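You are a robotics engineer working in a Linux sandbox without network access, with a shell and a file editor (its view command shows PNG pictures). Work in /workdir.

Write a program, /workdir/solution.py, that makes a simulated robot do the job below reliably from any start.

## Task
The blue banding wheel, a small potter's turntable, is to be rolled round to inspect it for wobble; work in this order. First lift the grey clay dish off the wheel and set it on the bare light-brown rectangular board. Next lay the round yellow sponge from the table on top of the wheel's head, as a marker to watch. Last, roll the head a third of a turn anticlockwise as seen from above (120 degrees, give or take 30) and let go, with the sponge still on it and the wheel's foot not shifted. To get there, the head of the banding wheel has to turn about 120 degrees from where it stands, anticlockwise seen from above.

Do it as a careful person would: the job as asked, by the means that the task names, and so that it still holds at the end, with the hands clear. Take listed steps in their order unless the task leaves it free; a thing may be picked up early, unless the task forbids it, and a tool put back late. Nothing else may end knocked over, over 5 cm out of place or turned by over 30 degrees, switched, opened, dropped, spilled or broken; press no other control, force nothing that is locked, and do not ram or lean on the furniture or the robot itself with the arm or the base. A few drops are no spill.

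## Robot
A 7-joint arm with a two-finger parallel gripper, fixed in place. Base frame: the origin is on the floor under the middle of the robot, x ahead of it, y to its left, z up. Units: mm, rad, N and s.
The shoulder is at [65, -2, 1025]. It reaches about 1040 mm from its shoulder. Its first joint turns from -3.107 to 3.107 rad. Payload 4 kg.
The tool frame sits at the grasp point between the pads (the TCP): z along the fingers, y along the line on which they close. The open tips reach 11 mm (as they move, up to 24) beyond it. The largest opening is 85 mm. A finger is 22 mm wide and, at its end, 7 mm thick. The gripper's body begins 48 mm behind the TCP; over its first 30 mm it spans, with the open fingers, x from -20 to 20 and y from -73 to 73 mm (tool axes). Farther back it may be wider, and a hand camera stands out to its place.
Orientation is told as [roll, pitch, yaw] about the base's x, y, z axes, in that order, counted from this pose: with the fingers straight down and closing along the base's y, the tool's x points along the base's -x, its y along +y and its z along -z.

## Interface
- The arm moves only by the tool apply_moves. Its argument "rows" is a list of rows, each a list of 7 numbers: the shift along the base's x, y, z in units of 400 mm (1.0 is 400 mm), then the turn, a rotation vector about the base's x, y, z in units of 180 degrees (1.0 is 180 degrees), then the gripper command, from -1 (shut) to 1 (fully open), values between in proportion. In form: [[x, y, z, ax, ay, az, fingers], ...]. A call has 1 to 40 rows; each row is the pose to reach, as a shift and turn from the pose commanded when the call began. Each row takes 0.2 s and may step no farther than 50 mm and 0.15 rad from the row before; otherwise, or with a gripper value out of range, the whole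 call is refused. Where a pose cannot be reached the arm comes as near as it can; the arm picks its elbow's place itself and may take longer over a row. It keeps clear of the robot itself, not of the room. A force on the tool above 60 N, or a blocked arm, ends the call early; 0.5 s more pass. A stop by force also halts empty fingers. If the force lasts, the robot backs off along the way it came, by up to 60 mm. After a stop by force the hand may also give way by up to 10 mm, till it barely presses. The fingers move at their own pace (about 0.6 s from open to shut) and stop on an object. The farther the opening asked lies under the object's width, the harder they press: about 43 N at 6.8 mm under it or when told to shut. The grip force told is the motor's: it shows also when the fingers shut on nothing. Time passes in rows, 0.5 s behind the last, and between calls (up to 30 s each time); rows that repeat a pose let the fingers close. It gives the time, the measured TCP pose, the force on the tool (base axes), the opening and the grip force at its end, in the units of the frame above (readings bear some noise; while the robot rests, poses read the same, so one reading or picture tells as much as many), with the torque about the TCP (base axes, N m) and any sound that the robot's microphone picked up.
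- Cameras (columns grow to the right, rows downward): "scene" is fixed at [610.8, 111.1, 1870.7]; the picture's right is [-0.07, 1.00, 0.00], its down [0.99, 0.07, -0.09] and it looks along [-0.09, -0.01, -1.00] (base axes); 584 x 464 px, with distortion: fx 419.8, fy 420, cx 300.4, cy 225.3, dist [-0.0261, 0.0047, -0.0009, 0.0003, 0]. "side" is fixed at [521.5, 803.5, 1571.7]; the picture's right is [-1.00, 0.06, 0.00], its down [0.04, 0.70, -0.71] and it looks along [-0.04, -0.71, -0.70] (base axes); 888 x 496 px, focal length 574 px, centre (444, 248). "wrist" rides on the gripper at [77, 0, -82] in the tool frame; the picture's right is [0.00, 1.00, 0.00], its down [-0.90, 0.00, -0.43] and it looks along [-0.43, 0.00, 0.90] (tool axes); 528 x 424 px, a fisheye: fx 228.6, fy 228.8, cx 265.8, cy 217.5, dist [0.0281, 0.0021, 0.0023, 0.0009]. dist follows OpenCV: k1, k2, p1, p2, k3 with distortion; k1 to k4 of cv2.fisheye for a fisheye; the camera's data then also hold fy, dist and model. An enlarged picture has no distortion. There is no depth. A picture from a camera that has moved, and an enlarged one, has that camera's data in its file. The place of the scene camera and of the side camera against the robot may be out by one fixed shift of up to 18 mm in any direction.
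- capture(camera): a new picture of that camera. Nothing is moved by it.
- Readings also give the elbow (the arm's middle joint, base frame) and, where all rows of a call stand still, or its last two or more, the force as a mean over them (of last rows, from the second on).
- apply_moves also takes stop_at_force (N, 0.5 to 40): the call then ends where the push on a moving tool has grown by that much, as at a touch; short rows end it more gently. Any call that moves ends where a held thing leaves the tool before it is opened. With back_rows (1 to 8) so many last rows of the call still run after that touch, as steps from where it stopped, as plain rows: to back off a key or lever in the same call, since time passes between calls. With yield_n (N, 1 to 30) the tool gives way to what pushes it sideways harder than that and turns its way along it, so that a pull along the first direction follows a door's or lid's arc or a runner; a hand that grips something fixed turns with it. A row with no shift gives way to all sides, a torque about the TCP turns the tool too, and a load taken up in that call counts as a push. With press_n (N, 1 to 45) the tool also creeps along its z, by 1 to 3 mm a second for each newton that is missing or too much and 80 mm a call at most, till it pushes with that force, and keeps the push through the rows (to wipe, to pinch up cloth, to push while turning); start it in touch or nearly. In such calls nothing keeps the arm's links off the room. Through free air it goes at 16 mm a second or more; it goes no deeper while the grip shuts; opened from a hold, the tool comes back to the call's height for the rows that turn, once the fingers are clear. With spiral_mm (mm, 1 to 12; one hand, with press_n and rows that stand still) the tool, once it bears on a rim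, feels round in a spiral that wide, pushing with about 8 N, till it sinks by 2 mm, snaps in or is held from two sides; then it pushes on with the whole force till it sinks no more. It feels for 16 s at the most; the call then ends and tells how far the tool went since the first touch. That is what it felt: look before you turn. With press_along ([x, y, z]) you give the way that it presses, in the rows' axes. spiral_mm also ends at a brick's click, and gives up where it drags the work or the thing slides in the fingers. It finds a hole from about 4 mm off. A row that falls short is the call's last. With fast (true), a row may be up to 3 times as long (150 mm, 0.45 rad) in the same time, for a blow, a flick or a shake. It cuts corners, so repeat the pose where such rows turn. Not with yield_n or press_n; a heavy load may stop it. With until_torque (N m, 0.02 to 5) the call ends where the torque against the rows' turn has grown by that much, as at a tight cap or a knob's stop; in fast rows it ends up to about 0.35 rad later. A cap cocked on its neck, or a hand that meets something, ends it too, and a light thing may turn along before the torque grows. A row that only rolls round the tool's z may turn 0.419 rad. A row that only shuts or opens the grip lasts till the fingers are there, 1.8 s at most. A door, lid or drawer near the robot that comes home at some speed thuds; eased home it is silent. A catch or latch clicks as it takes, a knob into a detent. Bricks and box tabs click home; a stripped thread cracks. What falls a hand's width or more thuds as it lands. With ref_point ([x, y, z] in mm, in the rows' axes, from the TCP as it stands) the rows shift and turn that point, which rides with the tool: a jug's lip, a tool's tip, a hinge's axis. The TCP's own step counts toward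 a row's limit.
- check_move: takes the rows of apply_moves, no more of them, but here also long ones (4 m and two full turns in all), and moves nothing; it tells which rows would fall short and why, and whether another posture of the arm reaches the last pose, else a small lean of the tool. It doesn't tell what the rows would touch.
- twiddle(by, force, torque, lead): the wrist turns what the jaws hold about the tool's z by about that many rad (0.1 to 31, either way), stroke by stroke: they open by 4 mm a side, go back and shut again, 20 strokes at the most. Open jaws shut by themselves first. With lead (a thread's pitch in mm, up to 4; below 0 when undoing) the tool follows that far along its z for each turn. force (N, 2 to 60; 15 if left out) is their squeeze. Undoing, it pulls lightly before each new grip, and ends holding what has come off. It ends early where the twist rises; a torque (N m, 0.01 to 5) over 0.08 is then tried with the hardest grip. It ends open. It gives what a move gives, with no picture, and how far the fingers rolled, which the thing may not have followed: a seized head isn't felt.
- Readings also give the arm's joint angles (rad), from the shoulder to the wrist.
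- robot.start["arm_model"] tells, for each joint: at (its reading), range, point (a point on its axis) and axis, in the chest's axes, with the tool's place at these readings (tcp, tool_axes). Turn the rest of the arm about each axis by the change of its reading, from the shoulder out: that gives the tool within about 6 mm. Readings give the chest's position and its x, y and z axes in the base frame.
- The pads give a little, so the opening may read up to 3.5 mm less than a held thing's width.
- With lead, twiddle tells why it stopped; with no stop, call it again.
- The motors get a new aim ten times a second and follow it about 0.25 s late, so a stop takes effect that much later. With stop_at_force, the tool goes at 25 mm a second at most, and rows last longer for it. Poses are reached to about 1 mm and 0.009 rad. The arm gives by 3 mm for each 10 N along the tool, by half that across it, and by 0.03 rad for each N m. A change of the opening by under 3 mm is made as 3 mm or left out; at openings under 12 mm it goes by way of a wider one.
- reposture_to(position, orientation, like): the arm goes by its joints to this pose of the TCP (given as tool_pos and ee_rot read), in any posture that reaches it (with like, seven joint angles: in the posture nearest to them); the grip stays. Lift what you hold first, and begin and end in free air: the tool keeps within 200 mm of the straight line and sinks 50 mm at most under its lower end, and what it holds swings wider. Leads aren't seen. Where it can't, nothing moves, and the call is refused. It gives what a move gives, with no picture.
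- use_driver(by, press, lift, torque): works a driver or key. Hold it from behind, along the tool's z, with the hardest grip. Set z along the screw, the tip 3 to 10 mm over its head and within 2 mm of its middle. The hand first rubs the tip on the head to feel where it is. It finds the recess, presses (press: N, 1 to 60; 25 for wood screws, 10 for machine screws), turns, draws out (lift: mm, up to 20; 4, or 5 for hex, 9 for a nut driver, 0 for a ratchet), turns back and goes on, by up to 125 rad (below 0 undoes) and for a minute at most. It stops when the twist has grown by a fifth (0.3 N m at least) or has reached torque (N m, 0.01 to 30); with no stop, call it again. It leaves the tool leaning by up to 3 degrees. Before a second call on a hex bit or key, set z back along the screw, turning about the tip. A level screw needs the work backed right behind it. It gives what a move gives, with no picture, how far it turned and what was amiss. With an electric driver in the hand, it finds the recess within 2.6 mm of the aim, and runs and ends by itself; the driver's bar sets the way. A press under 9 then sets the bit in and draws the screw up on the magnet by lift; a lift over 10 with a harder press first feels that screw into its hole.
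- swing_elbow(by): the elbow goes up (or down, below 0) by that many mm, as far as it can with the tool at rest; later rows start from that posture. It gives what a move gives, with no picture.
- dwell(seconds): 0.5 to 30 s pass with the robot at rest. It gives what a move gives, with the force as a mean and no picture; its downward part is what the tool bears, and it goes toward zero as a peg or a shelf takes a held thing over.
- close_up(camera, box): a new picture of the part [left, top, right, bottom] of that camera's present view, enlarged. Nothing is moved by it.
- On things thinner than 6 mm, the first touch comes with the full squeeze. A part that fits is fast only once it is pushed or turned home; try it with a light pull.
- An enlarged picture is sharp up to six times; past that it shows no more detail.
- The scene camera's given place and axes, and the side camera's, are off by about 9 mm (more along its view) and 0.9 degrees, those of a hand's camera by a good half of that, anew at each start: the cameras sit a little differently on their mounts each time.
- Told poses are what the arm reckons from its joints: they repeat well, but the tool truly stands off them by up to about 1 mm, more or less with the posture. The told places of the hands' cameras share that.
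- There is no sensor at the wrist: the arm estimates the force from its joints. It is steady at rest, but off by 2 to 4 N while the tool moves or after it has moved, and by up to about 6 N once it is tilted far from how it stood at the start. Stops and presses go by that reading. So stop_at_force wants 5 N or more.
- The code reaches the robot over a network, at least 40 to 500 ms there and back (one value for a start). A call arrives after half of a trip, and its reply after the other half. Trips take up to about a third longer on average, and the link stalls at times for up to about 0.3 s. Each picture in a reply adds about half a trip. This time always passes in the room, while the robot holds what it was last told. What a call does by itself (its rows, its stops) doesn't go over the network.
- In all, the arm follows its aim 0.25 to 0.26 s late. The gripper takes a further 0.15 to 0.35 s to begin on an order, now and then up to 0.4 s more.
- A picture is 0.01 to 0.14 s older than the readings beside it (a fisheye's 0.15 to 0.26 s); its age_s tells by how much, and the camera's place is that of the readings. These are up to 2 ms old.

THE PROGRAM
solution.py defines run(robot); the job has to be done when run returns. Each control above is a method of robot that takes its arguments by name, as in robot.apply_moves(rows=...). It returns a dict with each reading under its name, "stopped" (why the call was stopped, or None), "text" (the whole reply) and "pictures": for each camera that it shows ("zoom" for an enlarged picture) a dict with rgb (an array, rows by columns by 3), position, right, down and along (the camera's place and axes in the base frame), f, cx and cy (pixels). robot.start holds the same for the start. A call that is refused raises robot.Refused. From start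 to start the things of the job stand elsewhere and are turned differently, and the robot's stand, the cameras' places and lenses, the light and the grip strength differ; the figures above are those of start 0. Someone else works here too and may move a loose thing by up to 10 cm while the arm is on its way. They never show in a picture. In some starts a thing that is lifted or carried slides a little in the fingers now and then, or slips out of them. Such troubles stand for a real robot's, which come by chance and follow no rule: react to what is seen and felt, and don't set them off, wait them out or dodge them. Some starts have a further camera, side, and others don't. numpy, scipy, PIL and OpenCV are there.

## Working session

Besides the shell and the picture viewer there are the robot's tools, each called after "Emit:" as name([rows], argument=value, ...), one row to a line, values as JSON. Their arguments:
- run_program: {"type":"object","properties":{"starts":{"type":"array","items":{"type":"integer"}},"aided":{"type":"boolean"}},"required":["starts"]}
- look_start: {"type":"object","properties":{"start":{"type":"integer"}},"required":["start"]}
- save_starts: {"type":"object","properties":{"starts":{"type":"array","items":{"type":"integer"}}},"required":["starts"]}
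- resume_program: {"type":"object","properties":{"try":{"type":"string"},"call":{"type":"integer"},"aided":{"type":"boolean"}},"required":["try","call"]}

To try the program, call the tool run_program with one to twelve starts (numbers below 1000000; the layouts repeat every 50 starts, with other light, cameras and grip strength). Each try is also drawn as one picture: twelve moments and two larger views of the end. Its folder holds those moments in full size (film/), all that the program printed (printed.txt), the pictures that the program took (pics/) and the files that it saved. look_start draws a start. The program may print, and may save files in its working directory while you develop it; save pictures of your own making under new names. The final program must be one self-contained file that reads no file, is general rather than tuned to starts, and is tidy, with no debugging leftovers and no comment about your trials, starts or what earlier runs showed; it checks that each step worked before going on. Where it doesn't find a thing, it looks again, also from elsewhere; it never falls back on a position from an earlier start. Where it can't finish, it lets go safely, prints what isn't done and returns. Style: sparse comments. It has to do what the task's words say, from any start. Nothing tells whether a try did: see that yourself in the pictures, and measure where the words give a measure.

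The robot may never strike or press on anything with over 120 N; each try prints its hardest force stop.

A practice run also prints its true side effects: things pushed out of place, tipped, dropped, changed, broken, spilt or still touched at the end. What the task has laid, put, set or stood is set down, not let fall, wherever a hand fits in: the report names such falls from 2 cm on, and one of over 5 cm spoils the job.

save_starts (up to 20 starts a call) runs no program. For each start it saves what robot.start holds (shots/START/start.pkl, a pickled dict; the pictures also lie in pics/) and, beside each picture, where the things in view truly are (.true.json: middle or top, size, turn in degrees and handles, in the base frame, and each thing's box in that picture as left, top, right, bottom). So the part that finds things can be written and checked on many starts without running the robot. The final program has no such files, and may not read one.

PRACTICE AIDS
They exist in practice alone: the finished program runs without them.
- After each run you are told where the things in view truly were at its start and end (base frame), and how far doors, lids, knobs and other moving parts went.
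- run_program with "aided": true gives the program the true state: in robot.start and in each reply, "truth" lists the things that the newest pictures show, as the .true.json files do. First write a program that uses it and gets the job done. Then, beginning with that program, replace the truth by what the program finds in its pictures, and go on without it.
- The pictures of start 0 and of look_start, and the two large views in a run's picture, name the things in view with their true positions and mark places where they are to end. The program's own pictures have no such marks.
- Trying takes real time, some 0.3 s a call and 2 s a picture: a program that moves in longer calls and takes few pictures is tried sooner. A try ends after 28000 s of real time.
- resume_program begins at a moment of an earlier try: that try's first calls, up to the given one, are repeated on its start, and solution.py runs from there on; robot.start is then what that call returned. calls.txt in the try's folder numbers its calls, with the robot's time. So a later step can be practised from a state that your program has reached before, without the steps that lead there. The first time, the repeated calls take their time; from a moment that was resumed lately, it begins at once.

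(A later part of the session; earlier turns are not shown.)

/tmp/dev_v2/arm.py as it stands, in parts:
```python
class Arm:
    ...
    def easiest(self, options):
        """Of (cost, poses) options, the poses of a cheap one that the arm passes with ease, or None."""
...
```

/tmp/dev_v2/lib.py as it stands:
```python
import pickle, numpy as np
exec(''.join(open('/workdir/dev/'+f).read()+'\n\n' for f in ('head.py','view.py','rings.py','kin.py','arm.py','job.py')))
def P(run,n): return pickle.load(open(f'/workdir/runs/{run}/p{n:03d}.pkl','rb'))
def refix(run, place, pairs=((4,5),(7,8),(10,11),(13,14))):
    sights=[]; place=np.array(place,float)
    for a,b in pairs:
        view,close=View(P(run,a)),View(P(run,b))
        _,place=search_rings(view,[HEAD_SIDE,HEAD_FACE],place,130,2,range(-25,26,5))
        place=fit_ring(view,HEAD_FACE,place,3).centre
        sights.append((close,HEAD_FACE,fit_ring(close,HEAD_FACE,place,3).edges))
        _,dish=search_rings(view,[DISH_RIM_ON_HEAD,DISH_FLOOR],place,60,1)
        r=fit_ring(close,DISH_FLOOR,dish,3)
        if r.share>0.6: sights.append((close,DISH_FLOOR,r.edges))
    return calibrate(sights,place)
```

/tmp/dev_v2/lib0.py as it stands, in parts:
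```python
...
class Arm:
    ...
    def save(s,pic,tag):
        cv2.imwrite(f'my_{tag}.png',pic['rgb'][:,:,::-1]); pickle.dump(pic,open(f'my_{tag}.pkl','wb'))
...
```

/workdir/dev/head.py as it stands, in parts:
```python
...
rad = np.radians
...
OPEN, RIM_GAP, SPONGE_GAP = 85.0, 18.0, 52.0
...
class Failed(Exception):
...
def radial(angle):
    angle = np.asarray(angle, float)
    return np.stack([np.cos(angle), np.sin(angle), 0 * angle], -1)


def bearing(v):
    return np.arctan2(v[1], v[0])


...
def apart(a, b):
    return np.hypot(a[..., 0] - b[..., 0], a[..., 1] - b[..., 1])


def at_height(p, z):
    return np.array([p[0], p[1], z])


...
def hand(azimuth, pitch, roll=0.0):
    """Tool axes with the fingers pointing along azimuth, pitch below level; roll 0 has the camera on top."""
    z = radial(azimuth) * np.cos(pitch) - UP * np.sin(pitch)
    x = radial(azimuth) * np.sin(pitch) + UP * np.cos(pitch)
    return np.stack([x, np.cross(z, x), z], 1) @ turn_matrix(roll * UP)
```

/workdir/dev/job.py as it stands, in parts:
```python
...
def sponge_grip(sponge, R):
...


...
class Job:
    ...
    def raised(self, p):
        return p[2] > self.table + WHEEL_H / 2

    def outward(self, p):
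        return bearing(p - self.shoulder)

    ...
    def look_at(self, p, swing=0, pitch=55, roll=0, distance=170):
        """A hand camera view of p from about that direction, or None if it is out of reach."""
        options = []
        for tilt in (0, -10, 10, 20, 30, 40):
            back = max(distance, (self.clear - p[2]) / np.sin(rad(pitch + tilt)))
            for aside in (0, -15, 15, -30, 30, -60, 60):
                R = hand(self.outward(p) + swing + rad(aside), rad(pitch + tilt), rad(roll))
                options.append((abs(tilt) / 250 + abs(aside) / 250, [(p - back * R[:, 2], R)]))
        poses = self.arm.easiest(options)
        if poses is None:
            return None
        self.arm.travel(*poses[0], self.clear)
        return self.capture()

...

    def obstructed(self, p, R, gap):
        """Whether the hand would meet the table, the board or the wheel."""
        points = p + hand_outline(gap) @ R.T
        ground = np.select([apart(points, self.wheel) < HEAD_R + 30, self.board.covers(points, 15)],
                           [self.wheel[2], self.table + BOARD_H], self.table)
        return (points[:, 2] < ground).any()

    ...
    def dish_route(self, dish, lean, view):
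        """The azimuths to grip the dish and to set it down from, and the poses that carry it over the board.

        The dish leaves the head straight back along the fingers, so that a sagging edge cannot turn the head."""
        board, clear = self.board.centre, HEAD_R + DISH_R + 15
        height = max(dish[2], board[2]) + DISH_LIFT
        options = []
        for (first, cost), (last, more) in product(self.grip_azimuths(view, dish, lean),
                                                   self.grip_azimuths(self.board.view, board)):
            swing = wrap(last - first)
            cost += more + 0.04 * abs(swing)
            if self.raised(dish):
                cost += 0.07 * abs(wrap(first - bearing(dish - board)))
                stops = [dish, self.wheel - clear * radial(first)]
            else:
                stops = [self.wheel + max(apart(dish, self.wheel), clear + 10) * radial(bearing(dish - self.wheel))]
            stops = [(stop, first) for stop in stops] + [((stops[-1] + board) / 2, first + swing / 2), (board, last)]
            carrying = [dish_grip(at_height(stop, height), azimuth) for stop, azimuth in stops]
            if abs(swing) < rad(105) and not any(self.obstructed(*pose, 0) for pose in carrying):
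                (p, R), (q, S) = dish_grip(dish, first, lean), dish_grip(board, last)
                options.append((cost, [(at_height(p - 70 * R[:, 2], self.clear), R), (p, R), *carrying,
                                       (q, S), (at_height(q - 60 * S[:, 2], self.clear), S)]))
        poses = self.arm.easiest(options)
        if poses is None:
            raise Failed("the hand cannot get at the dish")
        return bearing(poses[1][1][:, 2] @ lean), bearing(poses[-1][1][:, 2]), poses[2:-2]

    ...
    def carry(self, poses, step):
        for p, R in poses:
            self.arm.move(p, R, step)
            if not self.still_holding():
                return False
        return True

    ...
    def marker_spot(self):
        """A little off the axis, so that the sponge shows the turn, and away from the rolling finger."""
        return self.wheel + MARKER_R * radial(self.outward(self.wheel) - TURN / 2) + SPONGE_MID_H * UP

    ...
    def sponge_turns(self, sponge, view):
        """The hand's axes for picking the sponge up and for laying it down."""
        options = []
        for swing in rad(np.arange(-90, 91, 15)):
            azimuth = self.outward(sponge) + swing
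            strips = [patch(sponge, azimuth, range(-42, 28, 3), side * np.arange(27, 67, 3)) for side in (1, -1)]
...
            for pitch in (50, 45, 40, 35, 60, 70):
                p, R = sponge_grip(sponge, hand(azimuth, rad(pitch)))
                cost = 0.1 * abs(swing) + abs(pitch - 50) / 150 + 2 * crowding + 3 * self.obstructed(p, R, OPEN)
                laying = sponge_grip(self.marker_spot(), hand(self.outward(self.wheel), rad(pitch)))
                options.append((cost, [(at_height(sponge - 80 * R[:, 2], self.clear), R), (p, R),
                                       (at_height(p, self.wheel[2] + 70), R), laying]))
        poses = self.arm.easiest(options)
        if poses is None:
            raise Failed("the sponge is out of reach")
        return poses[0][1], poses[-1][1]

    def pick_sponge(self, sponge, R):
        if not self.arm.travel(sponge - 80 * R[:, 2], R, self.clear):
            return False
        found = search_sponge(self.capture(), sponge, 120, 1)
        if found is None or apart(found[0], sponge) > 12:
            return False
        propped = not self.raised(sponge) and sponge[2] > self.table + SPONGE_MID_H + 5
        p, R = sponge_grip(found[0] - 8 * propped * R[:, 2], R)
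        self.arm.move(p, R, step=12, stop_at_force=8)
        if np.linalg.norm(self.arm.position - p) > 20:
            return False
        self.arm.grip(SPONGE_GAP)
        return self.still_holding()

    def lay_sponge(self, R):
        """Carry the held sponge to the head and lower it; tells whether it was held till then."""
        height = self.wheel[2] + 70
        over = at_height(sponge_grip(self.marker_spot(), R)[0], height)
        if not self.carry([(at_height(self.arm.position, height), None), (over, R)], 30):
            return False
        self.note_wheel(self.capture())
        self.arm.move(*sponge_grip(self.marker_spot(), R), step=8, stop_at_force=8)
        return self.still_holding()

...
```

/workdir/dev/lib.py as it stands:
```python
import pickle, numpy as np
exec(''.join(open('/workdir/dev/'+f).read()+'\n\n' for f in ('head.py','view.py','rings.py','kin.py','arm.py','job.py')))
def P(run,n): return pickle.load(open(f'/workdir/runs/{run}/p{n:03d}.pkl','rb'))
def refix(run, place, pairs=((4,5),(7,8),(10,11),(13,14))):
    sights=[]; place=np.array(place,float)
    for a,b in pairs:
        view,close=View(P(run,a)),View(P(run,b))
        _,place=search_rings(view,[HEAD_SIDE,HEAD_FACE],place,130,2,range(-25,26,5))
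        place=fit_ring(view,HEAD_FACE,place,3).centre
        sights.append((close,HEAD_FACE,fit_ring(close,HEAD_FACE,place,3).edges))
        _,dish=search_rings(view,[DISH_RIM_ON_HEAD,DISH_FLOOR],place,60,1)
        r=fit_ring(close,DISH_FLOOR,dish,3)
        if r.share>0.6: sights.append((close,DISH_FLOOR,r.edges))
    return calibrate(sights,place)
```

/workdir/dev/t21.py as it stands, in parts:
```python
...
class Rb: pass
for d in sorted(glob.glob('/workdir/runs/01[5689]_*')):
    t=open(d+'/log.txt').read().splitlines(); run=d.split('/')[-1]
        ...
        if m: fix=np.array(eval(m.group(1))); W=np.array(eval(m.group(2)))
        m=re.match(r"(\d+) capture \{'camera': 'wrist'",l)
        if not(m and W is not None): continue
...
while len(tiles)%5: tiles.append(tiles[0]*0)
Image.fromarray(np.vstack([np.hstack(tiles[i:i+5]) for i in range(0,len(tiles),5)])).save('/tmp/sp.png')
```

```bash
cd /workdir/runs; sed -n '/pick_sponge/,$p' 020_start165/log.txt | grep "T round\|\*\* sponge_in\|\*\* pick_sp\|lay_sp\|apply_moves\|reposture\|T head" | sed 's/ q \[[^]]*\]//; s/of the banding wheel \[[^]]*\]//' | uniq | cut -c1-150 | tr -s ' ' | head -44; cd ../dev; python3 - <<'E'
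from lib import *
from PIL import Image
import re
rows=[]
for run in ('020_start165',):
    t=open(f'/workdir/runs/{run}/log.txt').read()
    t=t[t.index('pick_sponge'):]
    ns=[int(n) for n in re.findall(r"(\d+) capture \{'camera': 'wrist",t)][0:4]
    print(ns)
    rows.append(np.hstack([P(run,n)['rgb'][20:340,110:420] for n in ns]))
Image.fromarray(np.vstack(rows)).save('/tmp/sp.png')
E
```

```text
 ** pick_sponge -> True
51 apply_moves 8 {} t 138.0 [781.0, -68.3, 948.7] [-0.006, 0.694, 3.034] F [1.3, 1.4, -0.8] gap 50.7 5.7 
52 apply_moves 14 {} t 141.8 [658.7, 150.2, 947.8] [0.002, 0.697, 3.039] F [0.7, 1.8, -1.4] gap 50.7 5.8 
53 apply_moves 3 {} t 143.7 [659.0, 149.9, 947.7] [0.002, 0.697, 3.039] F [0.7, 1.8, -1.4] gap 84.7 0.0 
54 apply_moves 3 {} t 145.8 [658.9, 149.9, 947.7] [0.002, 0.697, 3.039] F [0.8, 1.9, -1.4] gap 52.1 0.1 
55 apply_moves 3 {} t 148.0 [659.0, 149.9, 947.7] [0.002, 0.697, 3.039] F [0.7, 1.9, -1.4] gap 84.7 0.1 
56 apply_moves 6 {} t 150.1 [614.1, 154.9, 1001.5] [0.002, 0.697, 3.039] F [0.6, 1.1, -0.2] gap 84.7 0.1 
57 reposture_to 0 {} t 153.2 [448.9, 306.0, 1018.0] [0.0, 0.614, -2.487] F [0.0, 0.1, 0.7] gap 84.7 0.2 
 T round sponge [549.0, 273.0, 802.0] 
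 T head 0.2
 ** sponge_in -> None
 T round sponge [549.0, 273.0, 802.0] 
 T head 0.2
60 reposture_to 0 {} t 156.5 [435.1, 201.2, 998.2] [0.003, 0.613, -2.66] F [0.4, 1.1, 0.3] gap 84.7 0.1 
 T round sponge [549.0, 273.0, 802.0] 
 T head 0.2
 ** sponge_in -> [547.52, 259.74, 809.93]
62 reposture_to 0 {} t 161.2 [497.3, 248.5, 998.2] [0.002, 0.695, -2.923] F [-0.4, 1.2, 0.2] gap 84.7 0.2 
63 apply_moves 5 {} t 163.2 [501.5, 255.7, 890.2] [-0.082, 0.726, -2.972] F [1.0, 4.0, 33.8] gap 85.7 0.1 
 ** pick_sponge -> False
64 apply_moves 3 {} t 164.7 [501.5, 255.7, 890.0] [-0.087, 0.724, -2.979] F [1.2, 3.9, 33.4] gap 85.7 0.1 
65 apply_moves 6 {} t 166.8 [452.7, 234.8, 923.9] [-0.005, 0.701, -2.927] F [0.7, 1.2, 0.8] gap 84.7 0.0 
66 apply_moves 3 {} t 168.3 [452.2, 234.5, 997.8] [-0.007, 0.7, -2.929] F [1.5, 1.9, -0.5] gap 84.7 0.1 
67 reposture_to 0 {} t 172.7 [430.8, 198.6, 998.8] [-0.005, 0.611, -2.669] F [1.0, 1.0, 0.0] gap 84.7 0.1 
 T round sponge [549.0, 273.0, 802.0] 
 T head -79.0
 ** sponge_in -> [547.29, 260.17, 809.93]
69 reposture_to 0 {} t 177.3 [497.0, 249.1, 998.2] [0.003, 0.695, -2.918] F [0.2, 0.9, 0.8] gap 84.7 0.1 
70 apply_moves 5 {} t 179.2 [501.8, 256.1, 890.3] [-0.081, 0.726, -2.969] F [1.0, 5.8, 34.3] gap 85.7 0.2 
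 ** pick_sponge -> False
71 apply_moves 3 {} t 180.8 [501.7, 255.8, 890.1] [-0.087, 0.724, -2.977] F [1.4, 5.9, 34.1] gap 85.7 0.1 
72 apply_moves 6 {} t 182.9 [452.3, 234.9, 923.8] [-0.005, 0.702, -2.925] F [1.0, 1.2, -1.0] gap 84.7 0.0 
73 apply_moves 3 {} t 184.5 [452.6, 234.6, 998.2] [-0.007, 0.7, -2.927] F [0.8, 1.5, 0.0] gap 84.7 0.1 
74 reposture_to 0 {} t 188.8 [430.4, 199.2, 998.5] [-0.003, 0.611, -2.665] F [1.0, 0.6, 0.1] gap 84.7 0.1 
 T round sponge [549.0, 273.0, 802.0] 
 T head -172.5
 ** sponge_in -> [547.03, 260.04, 809.93]
76 reposture_to 0 {} t 193.5 [497.1, 248.9, 998.3] [-0.004, 0.697, -2.925] F [1.5, 1.4, -0.8] gap 84.7 0.0 
77 apply_moves 5 {} t 195.4 [500.5, 256.9, 890.5] [-0.079, 0.726, -2.969] F [1.5, 5.1, 33.2] gap 85.7 0.6 
 ** pick_sponge -> False
78 apply_moves 3 {} t 196.9 [500.6, 256.5, 890.4] [-0.084, 0.724, -2.976] F [2.1, 4.8, 32.8] gap 85.7 0.4 
79 apply_moves 6 {} t 199.1 [451.2, 235.0, 923.2] [0.005, 0.7, -2.918] F [0.3, 2.7, -0.7] gap 84.7 0.0 
80 apply_moves 3 {} t 200.6 [452.0, 235.3, 999.6] [0.002, 0.698, -2.92] F [1.7, 2.1, 0.3] gap 84.7 0.1 
81 reposture_to 0 {} t 204.9 [429.5, 199.5, 998.7] [-0.002, 0.612, -2.66] F [0.2, 1.5, -0.4] gap 84.7 0.0 
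[58, 61, 68, 75]
```

View /tmp/sp.png

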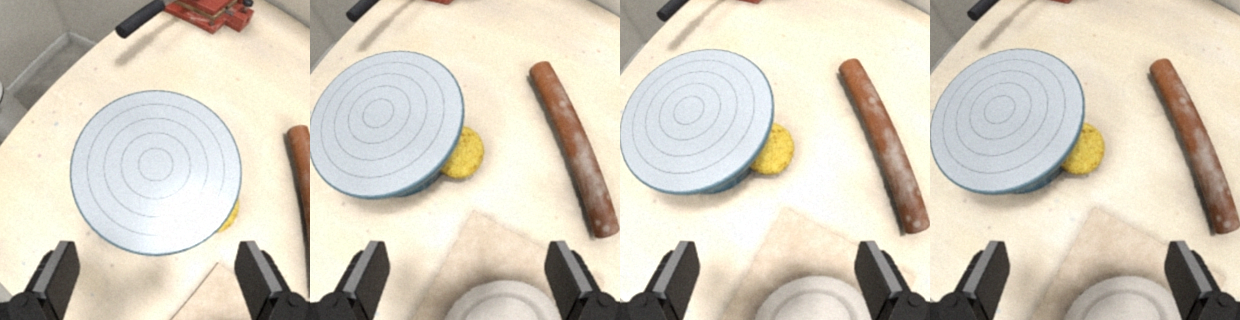

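```bash
cd /workdir/dev && python3 - <<'E'
s=open('job.py').read()
a=s.index("            for pitch in (50, 45, 40, 35"); b=s.index("        poses = self.arm.easiest(options)\n        if poses is None:\n            raise Failed(\"the sponge is out")
s=s[:a]+'''            for pitch in (50, 45, 40, 35, 60, 70):
                p, R = sponge_grip(sponge, hand(azimuth, rad(pitch)))
                if self.obstructed(p, R, OPEN) or self.obstructed(sponge - 80 * R[:, 2], R, OPEN):
                    continue
                laying = sponge_grip(self.marker_spot(), hand(self.outward(self.wheel), rad(pitch)))
                options.append((0.1 * abs(swing) + abs(pitch - 50) / 150 + 2 * crowding,
                                [(at_height(sponge - 80 * R[:, 2], self.clear), R), (p, R),
                                 (at_height(p, self.wheel[2] + 70), R), laying]))
'''+s[b:]
s=s.replace('raise Failed("the sponge is out of reach")','raise Failed("the hand cannot get at the sponge")')
s=s.replace('''    def obstructed(self, p, R, gap):''','''    def off_wheel(self, p, distance):
        """p, pushed out to at least that distance from the wheel's axis."""
        return p + max(0, distance - apart(p, self.wheel)) * radial(bearing(p - self.wheel))

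    def obstructed(self, p, R, gap):''')
s=s.replace("stops = [self.wheel + max(apart(dish, self.wheel), clear + 10) * radial(bearing(dish - self.wheel))]","stops = [self.off_wheel(dish, clear + 10)]")
s=s.replace('''        height = self.wheel[2] + 70
        over = at_height(sponge_grip(self.marker_spot(), R)[0], height)
        if not self.carry([(at_height(self.arm.position, height), None), (over, R)], 30):
''','''        height = self.wheel[2] + 70
        lifted = self.arm.position if self.raised(self.arm.position) else self.off_wheel(self.arm.position, 200)
        over = sponge_grip(self.marker_spot(), R)[0]
        if not self.carry([(at_height(lifted, height), None), (at_height(over, height), R)], 30):
''')
open('job.py','w').write(s)
E
sed -i 's/01\[5689\]_/0[12][89]_/' t21.py; python3 t21.py; sed -n '/def obstructed/,/return (points/p' job.py
```

```text
150 swing -60 pitch 60 | 151 swing 0 pitch 50 | 152 swing -30 pitch 50 | 153 swing 45 pitch 50 | 154 swing 75 pitch 50 | 155 swing -45 pitch 50 | 156 swing -15 pitch 50 |     def obstructed(self, p, R, gap):
        """Whether the hand would meet the table, the board or the wheel."""
        points = p + hand_outline(gap) @ R.T
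        ground = np.select([apart(points, self.wheel) < HEAD_R + 30, self.board.covers(points, 15)],
                           [self.wheel[2], self.table + BOARD_H], self.table)
        return (points[:, 2] < ground).any()Traceback (most recent call last):
  File "/workdir/dev/t21.py", line 25, in <module>
    R,_=job.sponge_turns(sp,v); az=bearing(R[:,2])
        ~~~~~~~~~~~~~~~~^^^^^^
  File "<string>", line 809, in sponge_turns
lib.Failed: the hand cannot get at the sponge
```

```bash
cd /workdir/dev && wc -l head.py view.py rings.py kin.py arm.py job.py && cat build.sh && cat job.py
```

```text
   67 head.py
   83 view.py
  157 rings.py
   45 kin.py
   64 arm.py
  492 job.py
  908 total
#!/bin/bash
cd /workdir/dev
(cat head.py view.py rings.py; printf '\n\n'; cat kin.py arm.py job.py; [ "$1" = dev ] && cat devlog.py) > ../solution.py
python3 -m py_compile ../solution.py; rm -rf ../__pycache__; wc -l ../solution.py


def dish_grip(dish, azimuth, lean=LEVEL, short=0.0):
    """The pose with one finger under and one over the rim of a dish whose base is at dish."""
    R = hand(azimuth, rad(31), np.pi / 2)
    return dish + lean @ (17.5 * UP - (58.2 + short) * radial(azimuth) - 24 * R[:, 2]), lean @ R


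def sponge_grip(sponge, R):
    return sponge - 7 * R[:, 2] + 1.5 * UP, R


def patch(centre, azimuth, ahead, aside):
    ahead, aside = (a.reshape(-1, 1) for a in np.meshgrid(ahead, aside))
    return centre + ahead * radial(azimuth) + aside * radial(azimuth + np.pi / 2)


def hand_outline(gap):
    """Points on the fingers, knuckles, wrist and camera, in the tool frame."""
    sides = [(11, gap / 2 + 7, 20), (20, 63 + gap / 8, -78), (35, 35, -160), (40, 40, -240)]
    corners = [(x * i, y * j, z) for x, y, z in sides for i in (-1, 1) for j in (-1, 1)]
    return np.array(corners + [(105, y, z) for y in (-25, 25) for z in (-70, -120)])


class Board(namedtuple("Board", "centre yaw view")):
    def covers(self, p, margin):
        offset = (p - self.centre) @ turn_matrix(self.yaw * UP)
        return (np.abs(offset) < BOARD_HALF + margin)[..., :2].all(-1)


class Job:
    def __init__(self, robot):
        self.robot, self.arm = robot, Arm(robot)
        self.shoulder = self.arm.kinematics.shoulder
        self.fixed_cameras = [name for name in ("scene", "side") if name in robot.start["pictures"]]
        self.hand_fix = np.zeros(6)
        self.wheel = self.board = None
        self.holding = False

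    @property
    def table(self):
        return self.wheel[2] - WHEEL_H

    @property
    def clear(self):
        return self.shoulder[2] + 100 if self.wheel is None else self.wheel[2] + 120

    def raised(self, p):
        return p[2] > self.table + WHEEL_H / 2

    def outward(self, p):
        return bearing(p - self.shoulder)

    def workspace(self, z):
        """The middle and radius of the area in front of the robot."""
        return at_height(self.shoulder + [490, 0, 0], z), 680

    # Looking

    def capture(self, camera="wrist"):
        picture = self.robot.capture(camera=camera)["pictures"][camera]
        return View(picture, self.hand_fix if camera == "wrist" else np.zeros(6))

    def enlarge(self, view, p):
        size = np.array(view.log.shape[1::-1])
        middle = np.clip(view.project(p), 115, size - 115).astype(int)
        reply = self.robot.close_up(camera="wrist", box=np.r_[middle - 115, middle + 115].tolist())
        return View(reply["pictures"]["zoom"], self.hand_fix)

    def look_at(self, p, swing=0, pitch=55, roll=0, distance=170):
        """A hand camera view of p from about that direction, or None if it is out of reach."""
        options = []
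        for tilt in (0, -10, 10, 20, 30, 40):
            back = max(distance, (self.clear - p[2]) / np.sin(rad(pitch + tilt)))
            for aside in (0, -15, 15, -30, 30, -60, 60):
                R = hand(self.outward(p) + swing + rad(aside), rad(pitch + tilt), rad(roll))
                options.append((abs(tilt) / 250 + abs(aside) / 250, [(p - back * R[:, 2], R)]))
        poses = self.arm.easiest(options)
        if poses is None:
            return None
        self.arm.travel(*poses[0], self.clear)
        return self.capture()

    def views_from_around(self):
        """The fixed cameras' views, then all cameras' with the hand high up at several places."""
        yield from map(self.capture, self.fixed_cameras)
        for azimuth in rad([50, 0, -50]):
            post = at_height(self.shoulder + 560 * radial(azimuth), self.clear + 120)
            self.arm.travel(post, hand(azimuth, rad(50)), self.clear)
            yield from map(self.capture, self.fixed_cameras + ["wrist"])

    def seek(self, name, spot, inspect, expected=None):
        """spot gives a thing's rough place in a view, inspect takes a close look there."""
        for place in chain([expected], map(spot, self.views_from_around())):
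            found = None if place is None else inspect(place)
            if found is not None:
                return found
        raise Failed(f"the {name} was not found")

    # The wheel

    def spot_wheel(self, view):
        rises = range(-400, 1, 20) if self.wheel is None else [self.wheel[2] - self.shoulder[2]]
        score, place = search_rings(view, [HEAD_SIDE, HEAD_FACE], *self.workspace(self.shoulder[2]), 3, rises)
        return place if score > 0.25 else None

    def wheel_in(self, view, near, rise):
        _, place = search_rings(view, [HEAD_SIDE, HEAD_FACE], near, 130, 2, range(-rise, rise + 1, 5))
        face = fit_ring(view, HEAD_FACE, place, 3 if rise else 2)
        return face.centre if face.share > 0.4 else None

    def measure_wheel(self, place):
        """Find the wheel's top and the hand camera's offset from views with the hand rolled."""
        sights = []
        for swing, roll, distance in ((0, 0, 290), (10, -90, 170), (-15, 0, 170), (40, 90, 170)):
            view = self.look_at(place, rad(swing), 55, roll, distance)
            self.wheel = place = None if view is None else self.wheel_in(view, place, 25 if sights else 80)
            if place is None:
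                return None
            close = self.enlarge(view, place)
            sights.append((close, HEAD_FACE, fit_ring(close, HEAD_FACE, place, 3).edges))
            _, dish = search_rings(view, [DISH_RIM_ON_HEAD, DISH_FLOOR], place, 60, 1)
            floor = fit_ring(close, DISH_FLOOR, dish, 3)
            if floor.share > 0.6:
                sights.append((close, DISH_FLOOR, floor.edges))
        fix, place, misfit = calibrate(sights, place)
        self.hand_fix, self.wheel = (fix, place) if misfit < 1.5 else (self.hand_fix, None)
        return self.wheel

    def survey(self):
        self.arm.grip(OPEN)
        self.wheel = self.seek("banding wheel", self.spot_wheel, self.measure_wheel)

    def note_wheel(self, view):
        """Take over the wheel's place from a passing view if it has been moved."""
        seen = self.wheel_in(view, self.wheel, 0)
        if seen is not None and apart(seen, self.wheel) > 15:
            self.wheel = seen

    def watch_wheel(self):
        """Look at the wheel from above and note where it stands."""
        def inspect(place):
            view = self.look_at(place)
            place = None if view is None else self.wheel_in(view, place, 0)
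            return None if place is None else (place, view)
        self.wheel, view = self.seek("banding wheel", self.spot_wheel, inspect, self.wheel)
        return view

    def off_wheel(self, p, distance):
        """p, pushed out to at least that distance from the wheel's axis."""
        return p + max(0, distance - apart(p, self.wheel)) * radial(bearing(p - self.wheel))

    def obstructed(self, p, R, gap):
        """Whether the hand would meet the table, the board or the wheel."""
        points = p + hand_outline(gap) @ R.T
        ground = np.select([apart(points, self.wheel) < HEAD_R + 30, self.board.covers(points, 15)],
                           [self.wheel[2], self.table + BOARD_H], self.table)
        return (points[:, 2] < ground).any()

    # The dish

    def note_board(self, views, near, span):
        for view in views:
            score, centre, yaw = search_board(view, near, span)
            if score > 0.45:
                self.board = Board(centre, yaw, view)
                return True
        return False

    def find_board(self):
        if not self.note_board(self.views_from_around(), *self.workspace(self.table + BOARD_H)):
            raise Failed("the board was not found")

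    def spot_dish(self, view):
        on_table = search_rings(view, [DISH_RIM_ON_WOOD, DISH_FLOOR], *self.workspace(self.table + 3), 3)
        on_head = search_rings(view, [DISH_RIM_ON_HEAD, DISH_FLOOR], self.wheel, HEAD_R, 2)
        score, place = max(on_table, on_head, key=lambda f: f[0])
        return place if score > 0.45 else None

    def level_dish(self, view, place):
        """The floor of a dish that stands level on the head, the table or the board."""
        for rim, near, span in ((DISH_RIM_ON_HEAD, self.wheel, HEAD_R),
                                (DISH_RIM_ON_WOOD, at_height(place, self.table), 200)):
            floor = fit_ring(view, DISH_FLOOR, search_rings(view, [rim, DISH_FLOOR], near, span, 2, (0, 7))[1], 3)
            if floor.share > 0.6 and rim_share(view, rim, floor) > 0.3:
                close = self.enlarge(view, floor.centre)
                floor = fit_ring(close, DISH_FLOOR, floor.centre, 5)
                level = min(self.wheel[2], self.table, self.table + BOARD_H, key=lambda z: abs(z - floor.centre[2]))
                if floor.share > 0.7 and abs(level - floor.centre[2]) < 2.5 and floor.lean[2, 2] > np.cos(rad(3)):
                    return fit_ring(close, DISH_FLOOR, at_height(floor.centre, level))
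        return None

    def leaning_floors(self, view, place):
        """The poses in which a dish with an edge on the table near place would look as in this view."""
        view.blank(self.wheel, HEAD_FACE_R - 4)
        for tilt, step in ((0, 360), (18, 60), (36, 30)):
            slope = np.sin(rad(tilt))
            near, rises = at_height(place, self.table + 4 + 50 * slope), np.arange(-200 * slope, 200 * slope + 1, 16)
            for lean in turn_matrix(rad(tilt) * radial(rad(np.arange(0, 360, step)))):
                _, centre = search_rings(view, [DISH_RIM_ON_WOOD, DISH_FLOOR], near, 200, 3, rises, lean, 12)
                floor = fit_ring(view, DISH_FLOOR, centre, 5, lean)
                if floor.share > 0.6 and rim_share(view, DISH_RIM_ON_WOOD, floor) > 0.2:
                    yield floor

    def leaning_dish(self, view, place):
        """The floor of a dish in any pose. A circle shows two leans; a second view tells which is true."""
        floors = sorted(self.leaning_floors(view, place), key=lambda floor: -floor.share)
        for swing in rad([60, -60]) if floors else []:
            other = self.look_at(floors[0].centre, swing, 50)
            if other is None or apart(other.position, view.position) < 60:
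                continue
            close = self.enlarge(other, floors[0].centre)
            for floor in floors:
                rough = fit_ring(other, DISH_FLOOR, floor.centre, 5, floor.lean)
                fine = fit_ring(close, DISH_FLOOR, rough.centre, 5, rough.lean)
                if (fine.share > 0.6 and np.linalg.norm(fine.centre - floor.centre) < 5
                        and fine.lean[:, 2] @ floor.lean[:, 2] > np.cos(rad(6))):
                    return fine
        return None

    def inspect_dish(self, place):
        """The middle of the dish's base near place, its lean and a view that showed it."""
        view = self.look_at(place, pitch=50)
        if view is None:
            return None
        if self.raised(place):
            self.note_wheel(view)
        floor = self.level_dish(view, place) or self.leaning_dish(view, place)
        return floor and (floor.centre, floor.lean, view)

    def grip_azimuths(self, view, dish, lean=LEVEL):
        """The azimuths from which the hand gets at a dish, each with a cost for the clutter under it."""
        for azimuth in rad(np.arange(-180, 180, 10)):
            grips = [dish_grip(dish, azimuth, lean, short) for short in (0, 15, 40)]
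            if any(self.obstructed(*grip, RIM_GAP) for grip in grips) or self.arm.kinematics.solve(*grips[0]) is None:
                continue
            under_hand = patch(dish, azimuth, range(-200, -95, 3), range(-30, 31, 3))
            yield azimuth, 0 if self.raised(dish) else 0.12 * clutter(view, under_hand)[0]

    def dish_route(self, dish, lean, view):
        """The azimuths to grip the dish and to set it down from, and the poses that carry it over the board.

        The dish leaves the head straight back along the fingers, so that a sagging edge cannot turn the head."""
        board, clear = self.board.centre, HEAD_R + DISH_R + 15
        height = max(dish[2], board[2]) + DISH_LIFT
        options = []
        for (first, cost), (last, more) in product(self.grip_azimuths(view, dish, lean),
                                                   self.grip_azimuths(self.board.view, board)):
            swing = wrap(last - first)
            cost += more + 0.04 * abs(swing)
            if self.raised(dish):
                cost += 0.07 * abs(wrap(first - bearing(dish - board)))
                stops = [dish, self.wheel - clear * radial(first)]
            else:
                stops = [self.off_wheel(dish, clear + 10)]
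            stops = [(stop, first) for stop in stops] + [((stops[-1] + board) / 2, first + swing / 2), (board, last)]
            carrying = [dish_grip(at_height(stop, height), azimuth) for stop, azimuth in stops]
            if abs(swing) < rad(105) and not any(self.obstructed(*pose, 0) for pose in carrying):
                (p, R), (q, S) = dish_grip(dish, first, lean), dish_grip(board, last)
                options.append((cost, [(at_height(p - 70 * R[:, 2], self.clear), R), (p, R), *carrying,
                                       (q, S), (at_height(q - 60 * S[:, 2], self.clear), S)]))
        poses = self.arm.easiest(options)
        if poses is None:
            raise Failed("the hand cannot get at the dish")
        return bearing(poses[1][1][:, 2] @ lean), bearing(poses[-1][1][:, 2]), poses[2:-2]

    def still_holding(self):
        self.holding = self.arm.last["finger_gap"] > 2 and self.arm.last["finger_force"] > 1.5
        return self.holding

    def pick_dish(self, dish, azimuth, lean):
        """Bring the rim between the fingers, then slide the lower one on along the ground as far as it goes."""
        p, R = dish_grip(dish, azimuth, lean, 15)
        self.arm.grip(RIM_GAP)
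        if not self.arm.travel(p - 60 * R[:, 2] + 15 * UP, R, self.clear):
            return False
        score, seen = search_rings(self.capture(), [DISH_FLOOR], dish, 110, 2, lean=lean)
        if score > 0.5 and apart(seen, dish) > 15:
            return False
        for goal, step in ((p - 25 * R[:, 2], 12), (p, 8), (dish_grip(dish, azimuth, lean)[0], 5)):
            self.arm.move(goal, R, step, stop_at_force=9)
            if np.linalg.norm(self.arm.position - goal) > 8:
                return False
        self.arm.grip(0)
        return self.still_holding()

    def lift_dish(self, p, R):
        """Lift the dish, and put it back if it pries the fingers apart."""
        start, gap = (self.arm.position, self.arm.rotation), self.arm.last["finger_gap"]
        if self.carry([(p, R)], 15) and self.arm.last["finger_gap"] > max(gap, 4.8) + 1.2:
            self.arm.move(*start, step=8, stop_at_force=14)
            return False
        return self.holding

    def carry(self, poses, step):
        for p, R in poses:
            self.arm.move(p, R, step)
            if not self.still_holding():
                return False
        return True

    def set_dish_down(self, azimuth):
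        """Look at the board again and lower the dish onto its middle; tells whether it was held till then."""
        self.note_board(map(self.capture, ["wrist"] + self.fixed_cameras), self.board.centre, 160)
        p, R = dish_grip(self.board.centre, azimuth, short=4)
        over = [(at_height(p, self.arm.position[2]), R)] * int(apart(p, self.arm.position) > 30)
        if self.carry(over + [(p + 28 * UP, R)], 20):
            self.arm.move(p - UP, R, step=4, stop_at_force=14)
        return self.still_holding()

    def leave_dish(self):
        self.let_go(RIM_GAP)
        for back in (12 * radial(bearing(self.arm.rotation[:, 2])), 40 * self.arm.rotation[:, 2]):
            self.arm.move(self.arm.position - back, step=10)
        self.arm.rise(self.clear)
        self.arm.grip(OPEN)

    def move_dish(self):
        expected, set_down = self.wheel, False
        self.find_board()
        for attempt in range(ATTEMPTS + 1):
            dish, lean, view = self.seek("dish", self.spot_dish, self.inspect_dish, expected)
            if not self.raised(dish):
                if not self.note_board([view], self.board.centre, 160):
                    self.find_board()
                if set_down and self.board.covers(dish, 5 - DISH_R):
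                    return
            if attempt < ATTEMPTS:
                first, last, carrying = self.dish_route(dish, lean, view)
                set_down = (self.pick_dish(dish, first, lean) and self.lift_dish(*carrying[0])
                            and self.carry(carrying[1:], 30) and self.set_dish_down(last))
                expected = self.arm.position + DISH_R * radial(bearing(self.arm.rotation[:, 2]))
                expected[2] = self.wheel[2] if apart(expected, self.wheel) < HEAD_R else self.table
                self.leave_dish()
        raise Failed("the dish could not be set on the board")

    # The sponge

    def spot_sponge(self, view):
        found = search_sponge(view, *self.workspace(self.table + SPONGE_MID_H), 3)
        return None if found is None else found[0]

    def sponge_in(self, view, near):
        """The sponge's middle; its size in the picture tells what it lies on and whether it is propped up."""
        found = search_sponge(view, near, 150, 1)
        if found is None:
            return None
        ray = found[0] - view.position
        base = view.position + ray * SPONGE_WIDTH / found[1] - SPONGE_MID_H * UP
        ground = self.wheel[2] if self.raised(base) else self.table
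        z = SPONGE_MID_H + (ground if base[2] < ground + 8 else max(ground + 12, base[2] - 12))
        return view.position + ray * (z - view.position[2]) / ray[2]

    def inspect_sponge(self, place):
        view = self.look_at(place)
        sponge = None if view is None else self.sponge_in(view, place)
        return None if sponge is None else (sponge, view)

    def marker_spot(self):
        """A little off the axis, so that the sponge shows the turn, and away from the rolling finger."""
        return self.wheel + MARKER_R * radial(self.outward(self.wheel) - TURN / 2) + SPONGE_MID_H * UP

    def on_head(self, sponge):
        return sponge is not None and self.raised(sponge) and apart(sponge, self.wheel) < HEAD_R - 30

    def sponge_turns(self, sponge, view):
        """The hand's axes for picking the sponge up and for laying it down."""
        options = []
        for swing in rad(np.arange(-90, 91, 15)):
            azimuth = self.outward(sponge) + swing
            strips = [patch(sponge, azimuth, range(-42, 28, 3), side * np.arange(27, 67, 3)) for side in (1, -1)]
            crowding = 0 if self.raised(sponge) else max(0.1, *(clutter(view, strip)[1] for strip in strips))
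            for pitch in (50, 45, 40, 35, 60, 70):
                p, R = sponge_grip(sponge, hand(azimuth, rad(pitch)))
                if self.obstructed(p, R, OPEN) or self.obstructed(sponge - 80 * R[:, 2], R, OPEN):
                    continue
                laying = sponge_grip(self.marker_spot(), hand(self.outward(self.wheel), rad(pitch)))
                options.append((0.1 * abs(swing) + abs(pitch - 50) / 150 + 2 * crowding,
                                [(at_height(sponge - 80 * R[:, 2], self.clear), R), (p, R),
                                 (at_height(p, self.wheel[2] + 70), R), laying]))
        poses = self.arm.easiest(options)
        if poses is None:
            raise Failed("the hand cannot get at the sponge")
        return poses[0][1], poses[-1][1]

    def pick_sponge(self, sponge, R):
        if not self.arm.travel(sponge - 80 * R[:, 2], R, self.clear):
            return False
        found = search_sponge(self.capture(), sponge, 120, 1)
        if found is None or apart(found[0], sponge) > 12:
            return False
        propped = not self.raised(sponge) and sponge[2] > self.table + SPONGE_MID_H + 5
        p, R = sponge_grip(found[0] - 8 * propped * R[:, 2], R)
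        self.arm.move(p, R, step=12, stop_at_force=8)
        if np.linalg.norm(self.arm.position - p) > 20:
            return False
        self.arm.grip(SPONGE_GAP)
        return self.still_holding()

    def lay_sponge(self, R):
        """Carry the held sponge to the head and lower it; tells whether it was held till then."""
        height = self.wheel[2] + 70
        lifted = self.arm.position if self.raised(self.arm.position) else self.off_wheel(self.arm.position, 200)
        over = sponge_grip(self.marker_spot(), R)[0]
        if not self.carry([(at_height(lifted, height), None), (at_height(over, height), R)], 30):
            return False
        self.note_wheel(self.capture())
        self.arm.move(*sponge_grip(self.marker_spot(), R), step=8, stop_at_force=8)
        return self.still_holding()

    def move_sponge(self):
        expected = None
        for _ in range(ATTEMPTS):
            sponge, view = self.seek("sponge", self.spot_sponge, self.inspect_sponge, expected)
            picking, laying = self.sponge_turns(sponge, view)
            picked = self.pick_sponge(sponge, picking)
            laid = picked and self.lay_sponge(laying)
            self.let_go(OPEN)
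            self.arm.move(self.arm.position - 70 * self.arm.rotation[:, 2], step=20)
            expected = self.sponge_in(self.watch_wheel(), self.marker_spot()) if picked else sponge
            if laid and self.on_head(expected) and apart(expected, self.marker_spot()) < 16:
                return expected
        raise Failed("the sponge could not be laid on the wheel")

    # The turn

    def roll_head(self, angle):
        """Press a fingertip on the head and lead it round along the side facing the robot."""
        outward = self.outward(self.wheel)
        arc = self.wheel + ROLLING_R * radial(outward + np.pi + angle * (np.r_[0, eased(36), 1, 1] - 0.5))
        options = []
        for pitch in (50, 45, 40, 60, 70):
            R = hand(outward, rad(pitch))
            tip = 24 * R[:, 2] - 11 * R[:, 0]
            options.append((abs(pitch - 50) / 150, [(arc[i] - tip, R) for i in (0, 18, 36)]))
        poses = self.arm.easiest(options)
        if poses is None:
            raise Failed("the wheel is out of reach")
        p, R = poses[0]
        self.arm.grip(0)
        if self.arm.move(p + 40 * UP, R) and self.arm.move(p + 12 * UP, R, step=15):
            self.arm.move(p - 5 * UP, R, step=3, stop_at_force=5)
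            self.arm.follow(arc[1:] - arc[0], press_n=6, press_along=[0, 0, -1])
            self.arm.move(self.arm.position + 20 * UP, step=6)
        self.arm.rise(self.clear)
        self.arm.grip(OPEN)

    def turn_head(self, sponge):
        stand, turned = self.wheel, 0.0
        for _ in range(ATTEMPTS):
            before, stroke = sponge - self.wheel, np.clip(TURN - turned, -TURN, TURN)
            self.roll_head(stroke)
            sponge = self.sponge_in(self.watch_wheel(), sponge)
            if not self.on_head(sponge):
                raise Failed("the sponge is no longer on the wheel")
            after = sponge - self.wheel
            rode_along = abs(np.hypot(*after[:2]) - np.hypot(*before[:2])) < 8
            turned += stroke + rode_along * wrap(bearing(after) - bearing(before) - stroke)
            if abs(turned - TURN) < rad(17):
                print(f"The head has turned by {np.degrees(turned):.0f} degrees.")
                if apart(self.wheel, stand) > 6:
                    print(f"The wheel's foot has shifted by {apart(self.wheel, stand):.0f} mm.")
                return
        raise Failed(f"the head has turned by {np.degrees(turned):.0f} degrees")

    # Letting go

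    def let_go(self, gap):
        self.arm.grip(gap)
        self.holding = False

    def withdraw(self):
        if self.holding:
            self.arm.move(at_height(self.arm.position, self.table + 20), step=8, stop_at_force=8)
            self.let_go(min(OPEN, 2 * self.arm.gap + RIM_GAP))
            self.arm.move(self.arm.position - 60 * self.arm.rotation[:, 2], step=15)
        self.arm.rise(self.clear)


def run(robot):
    job = Job(robot)
    steps = ["set the dish on the board", "lay the sponge on the wheel", "turn the head"]
    try:
        job.survey()
        job.move_dish()
        steps.pop(0)
        sponge = job.move_sponge()
        steps.pop(0)
        job.turn_head(sponge)
    except (Failed, robot.Refused) as reason:
        print(f"Stopped: {reason}. Not done: {', '.join(steps)}.")
        job.withdraw()
```

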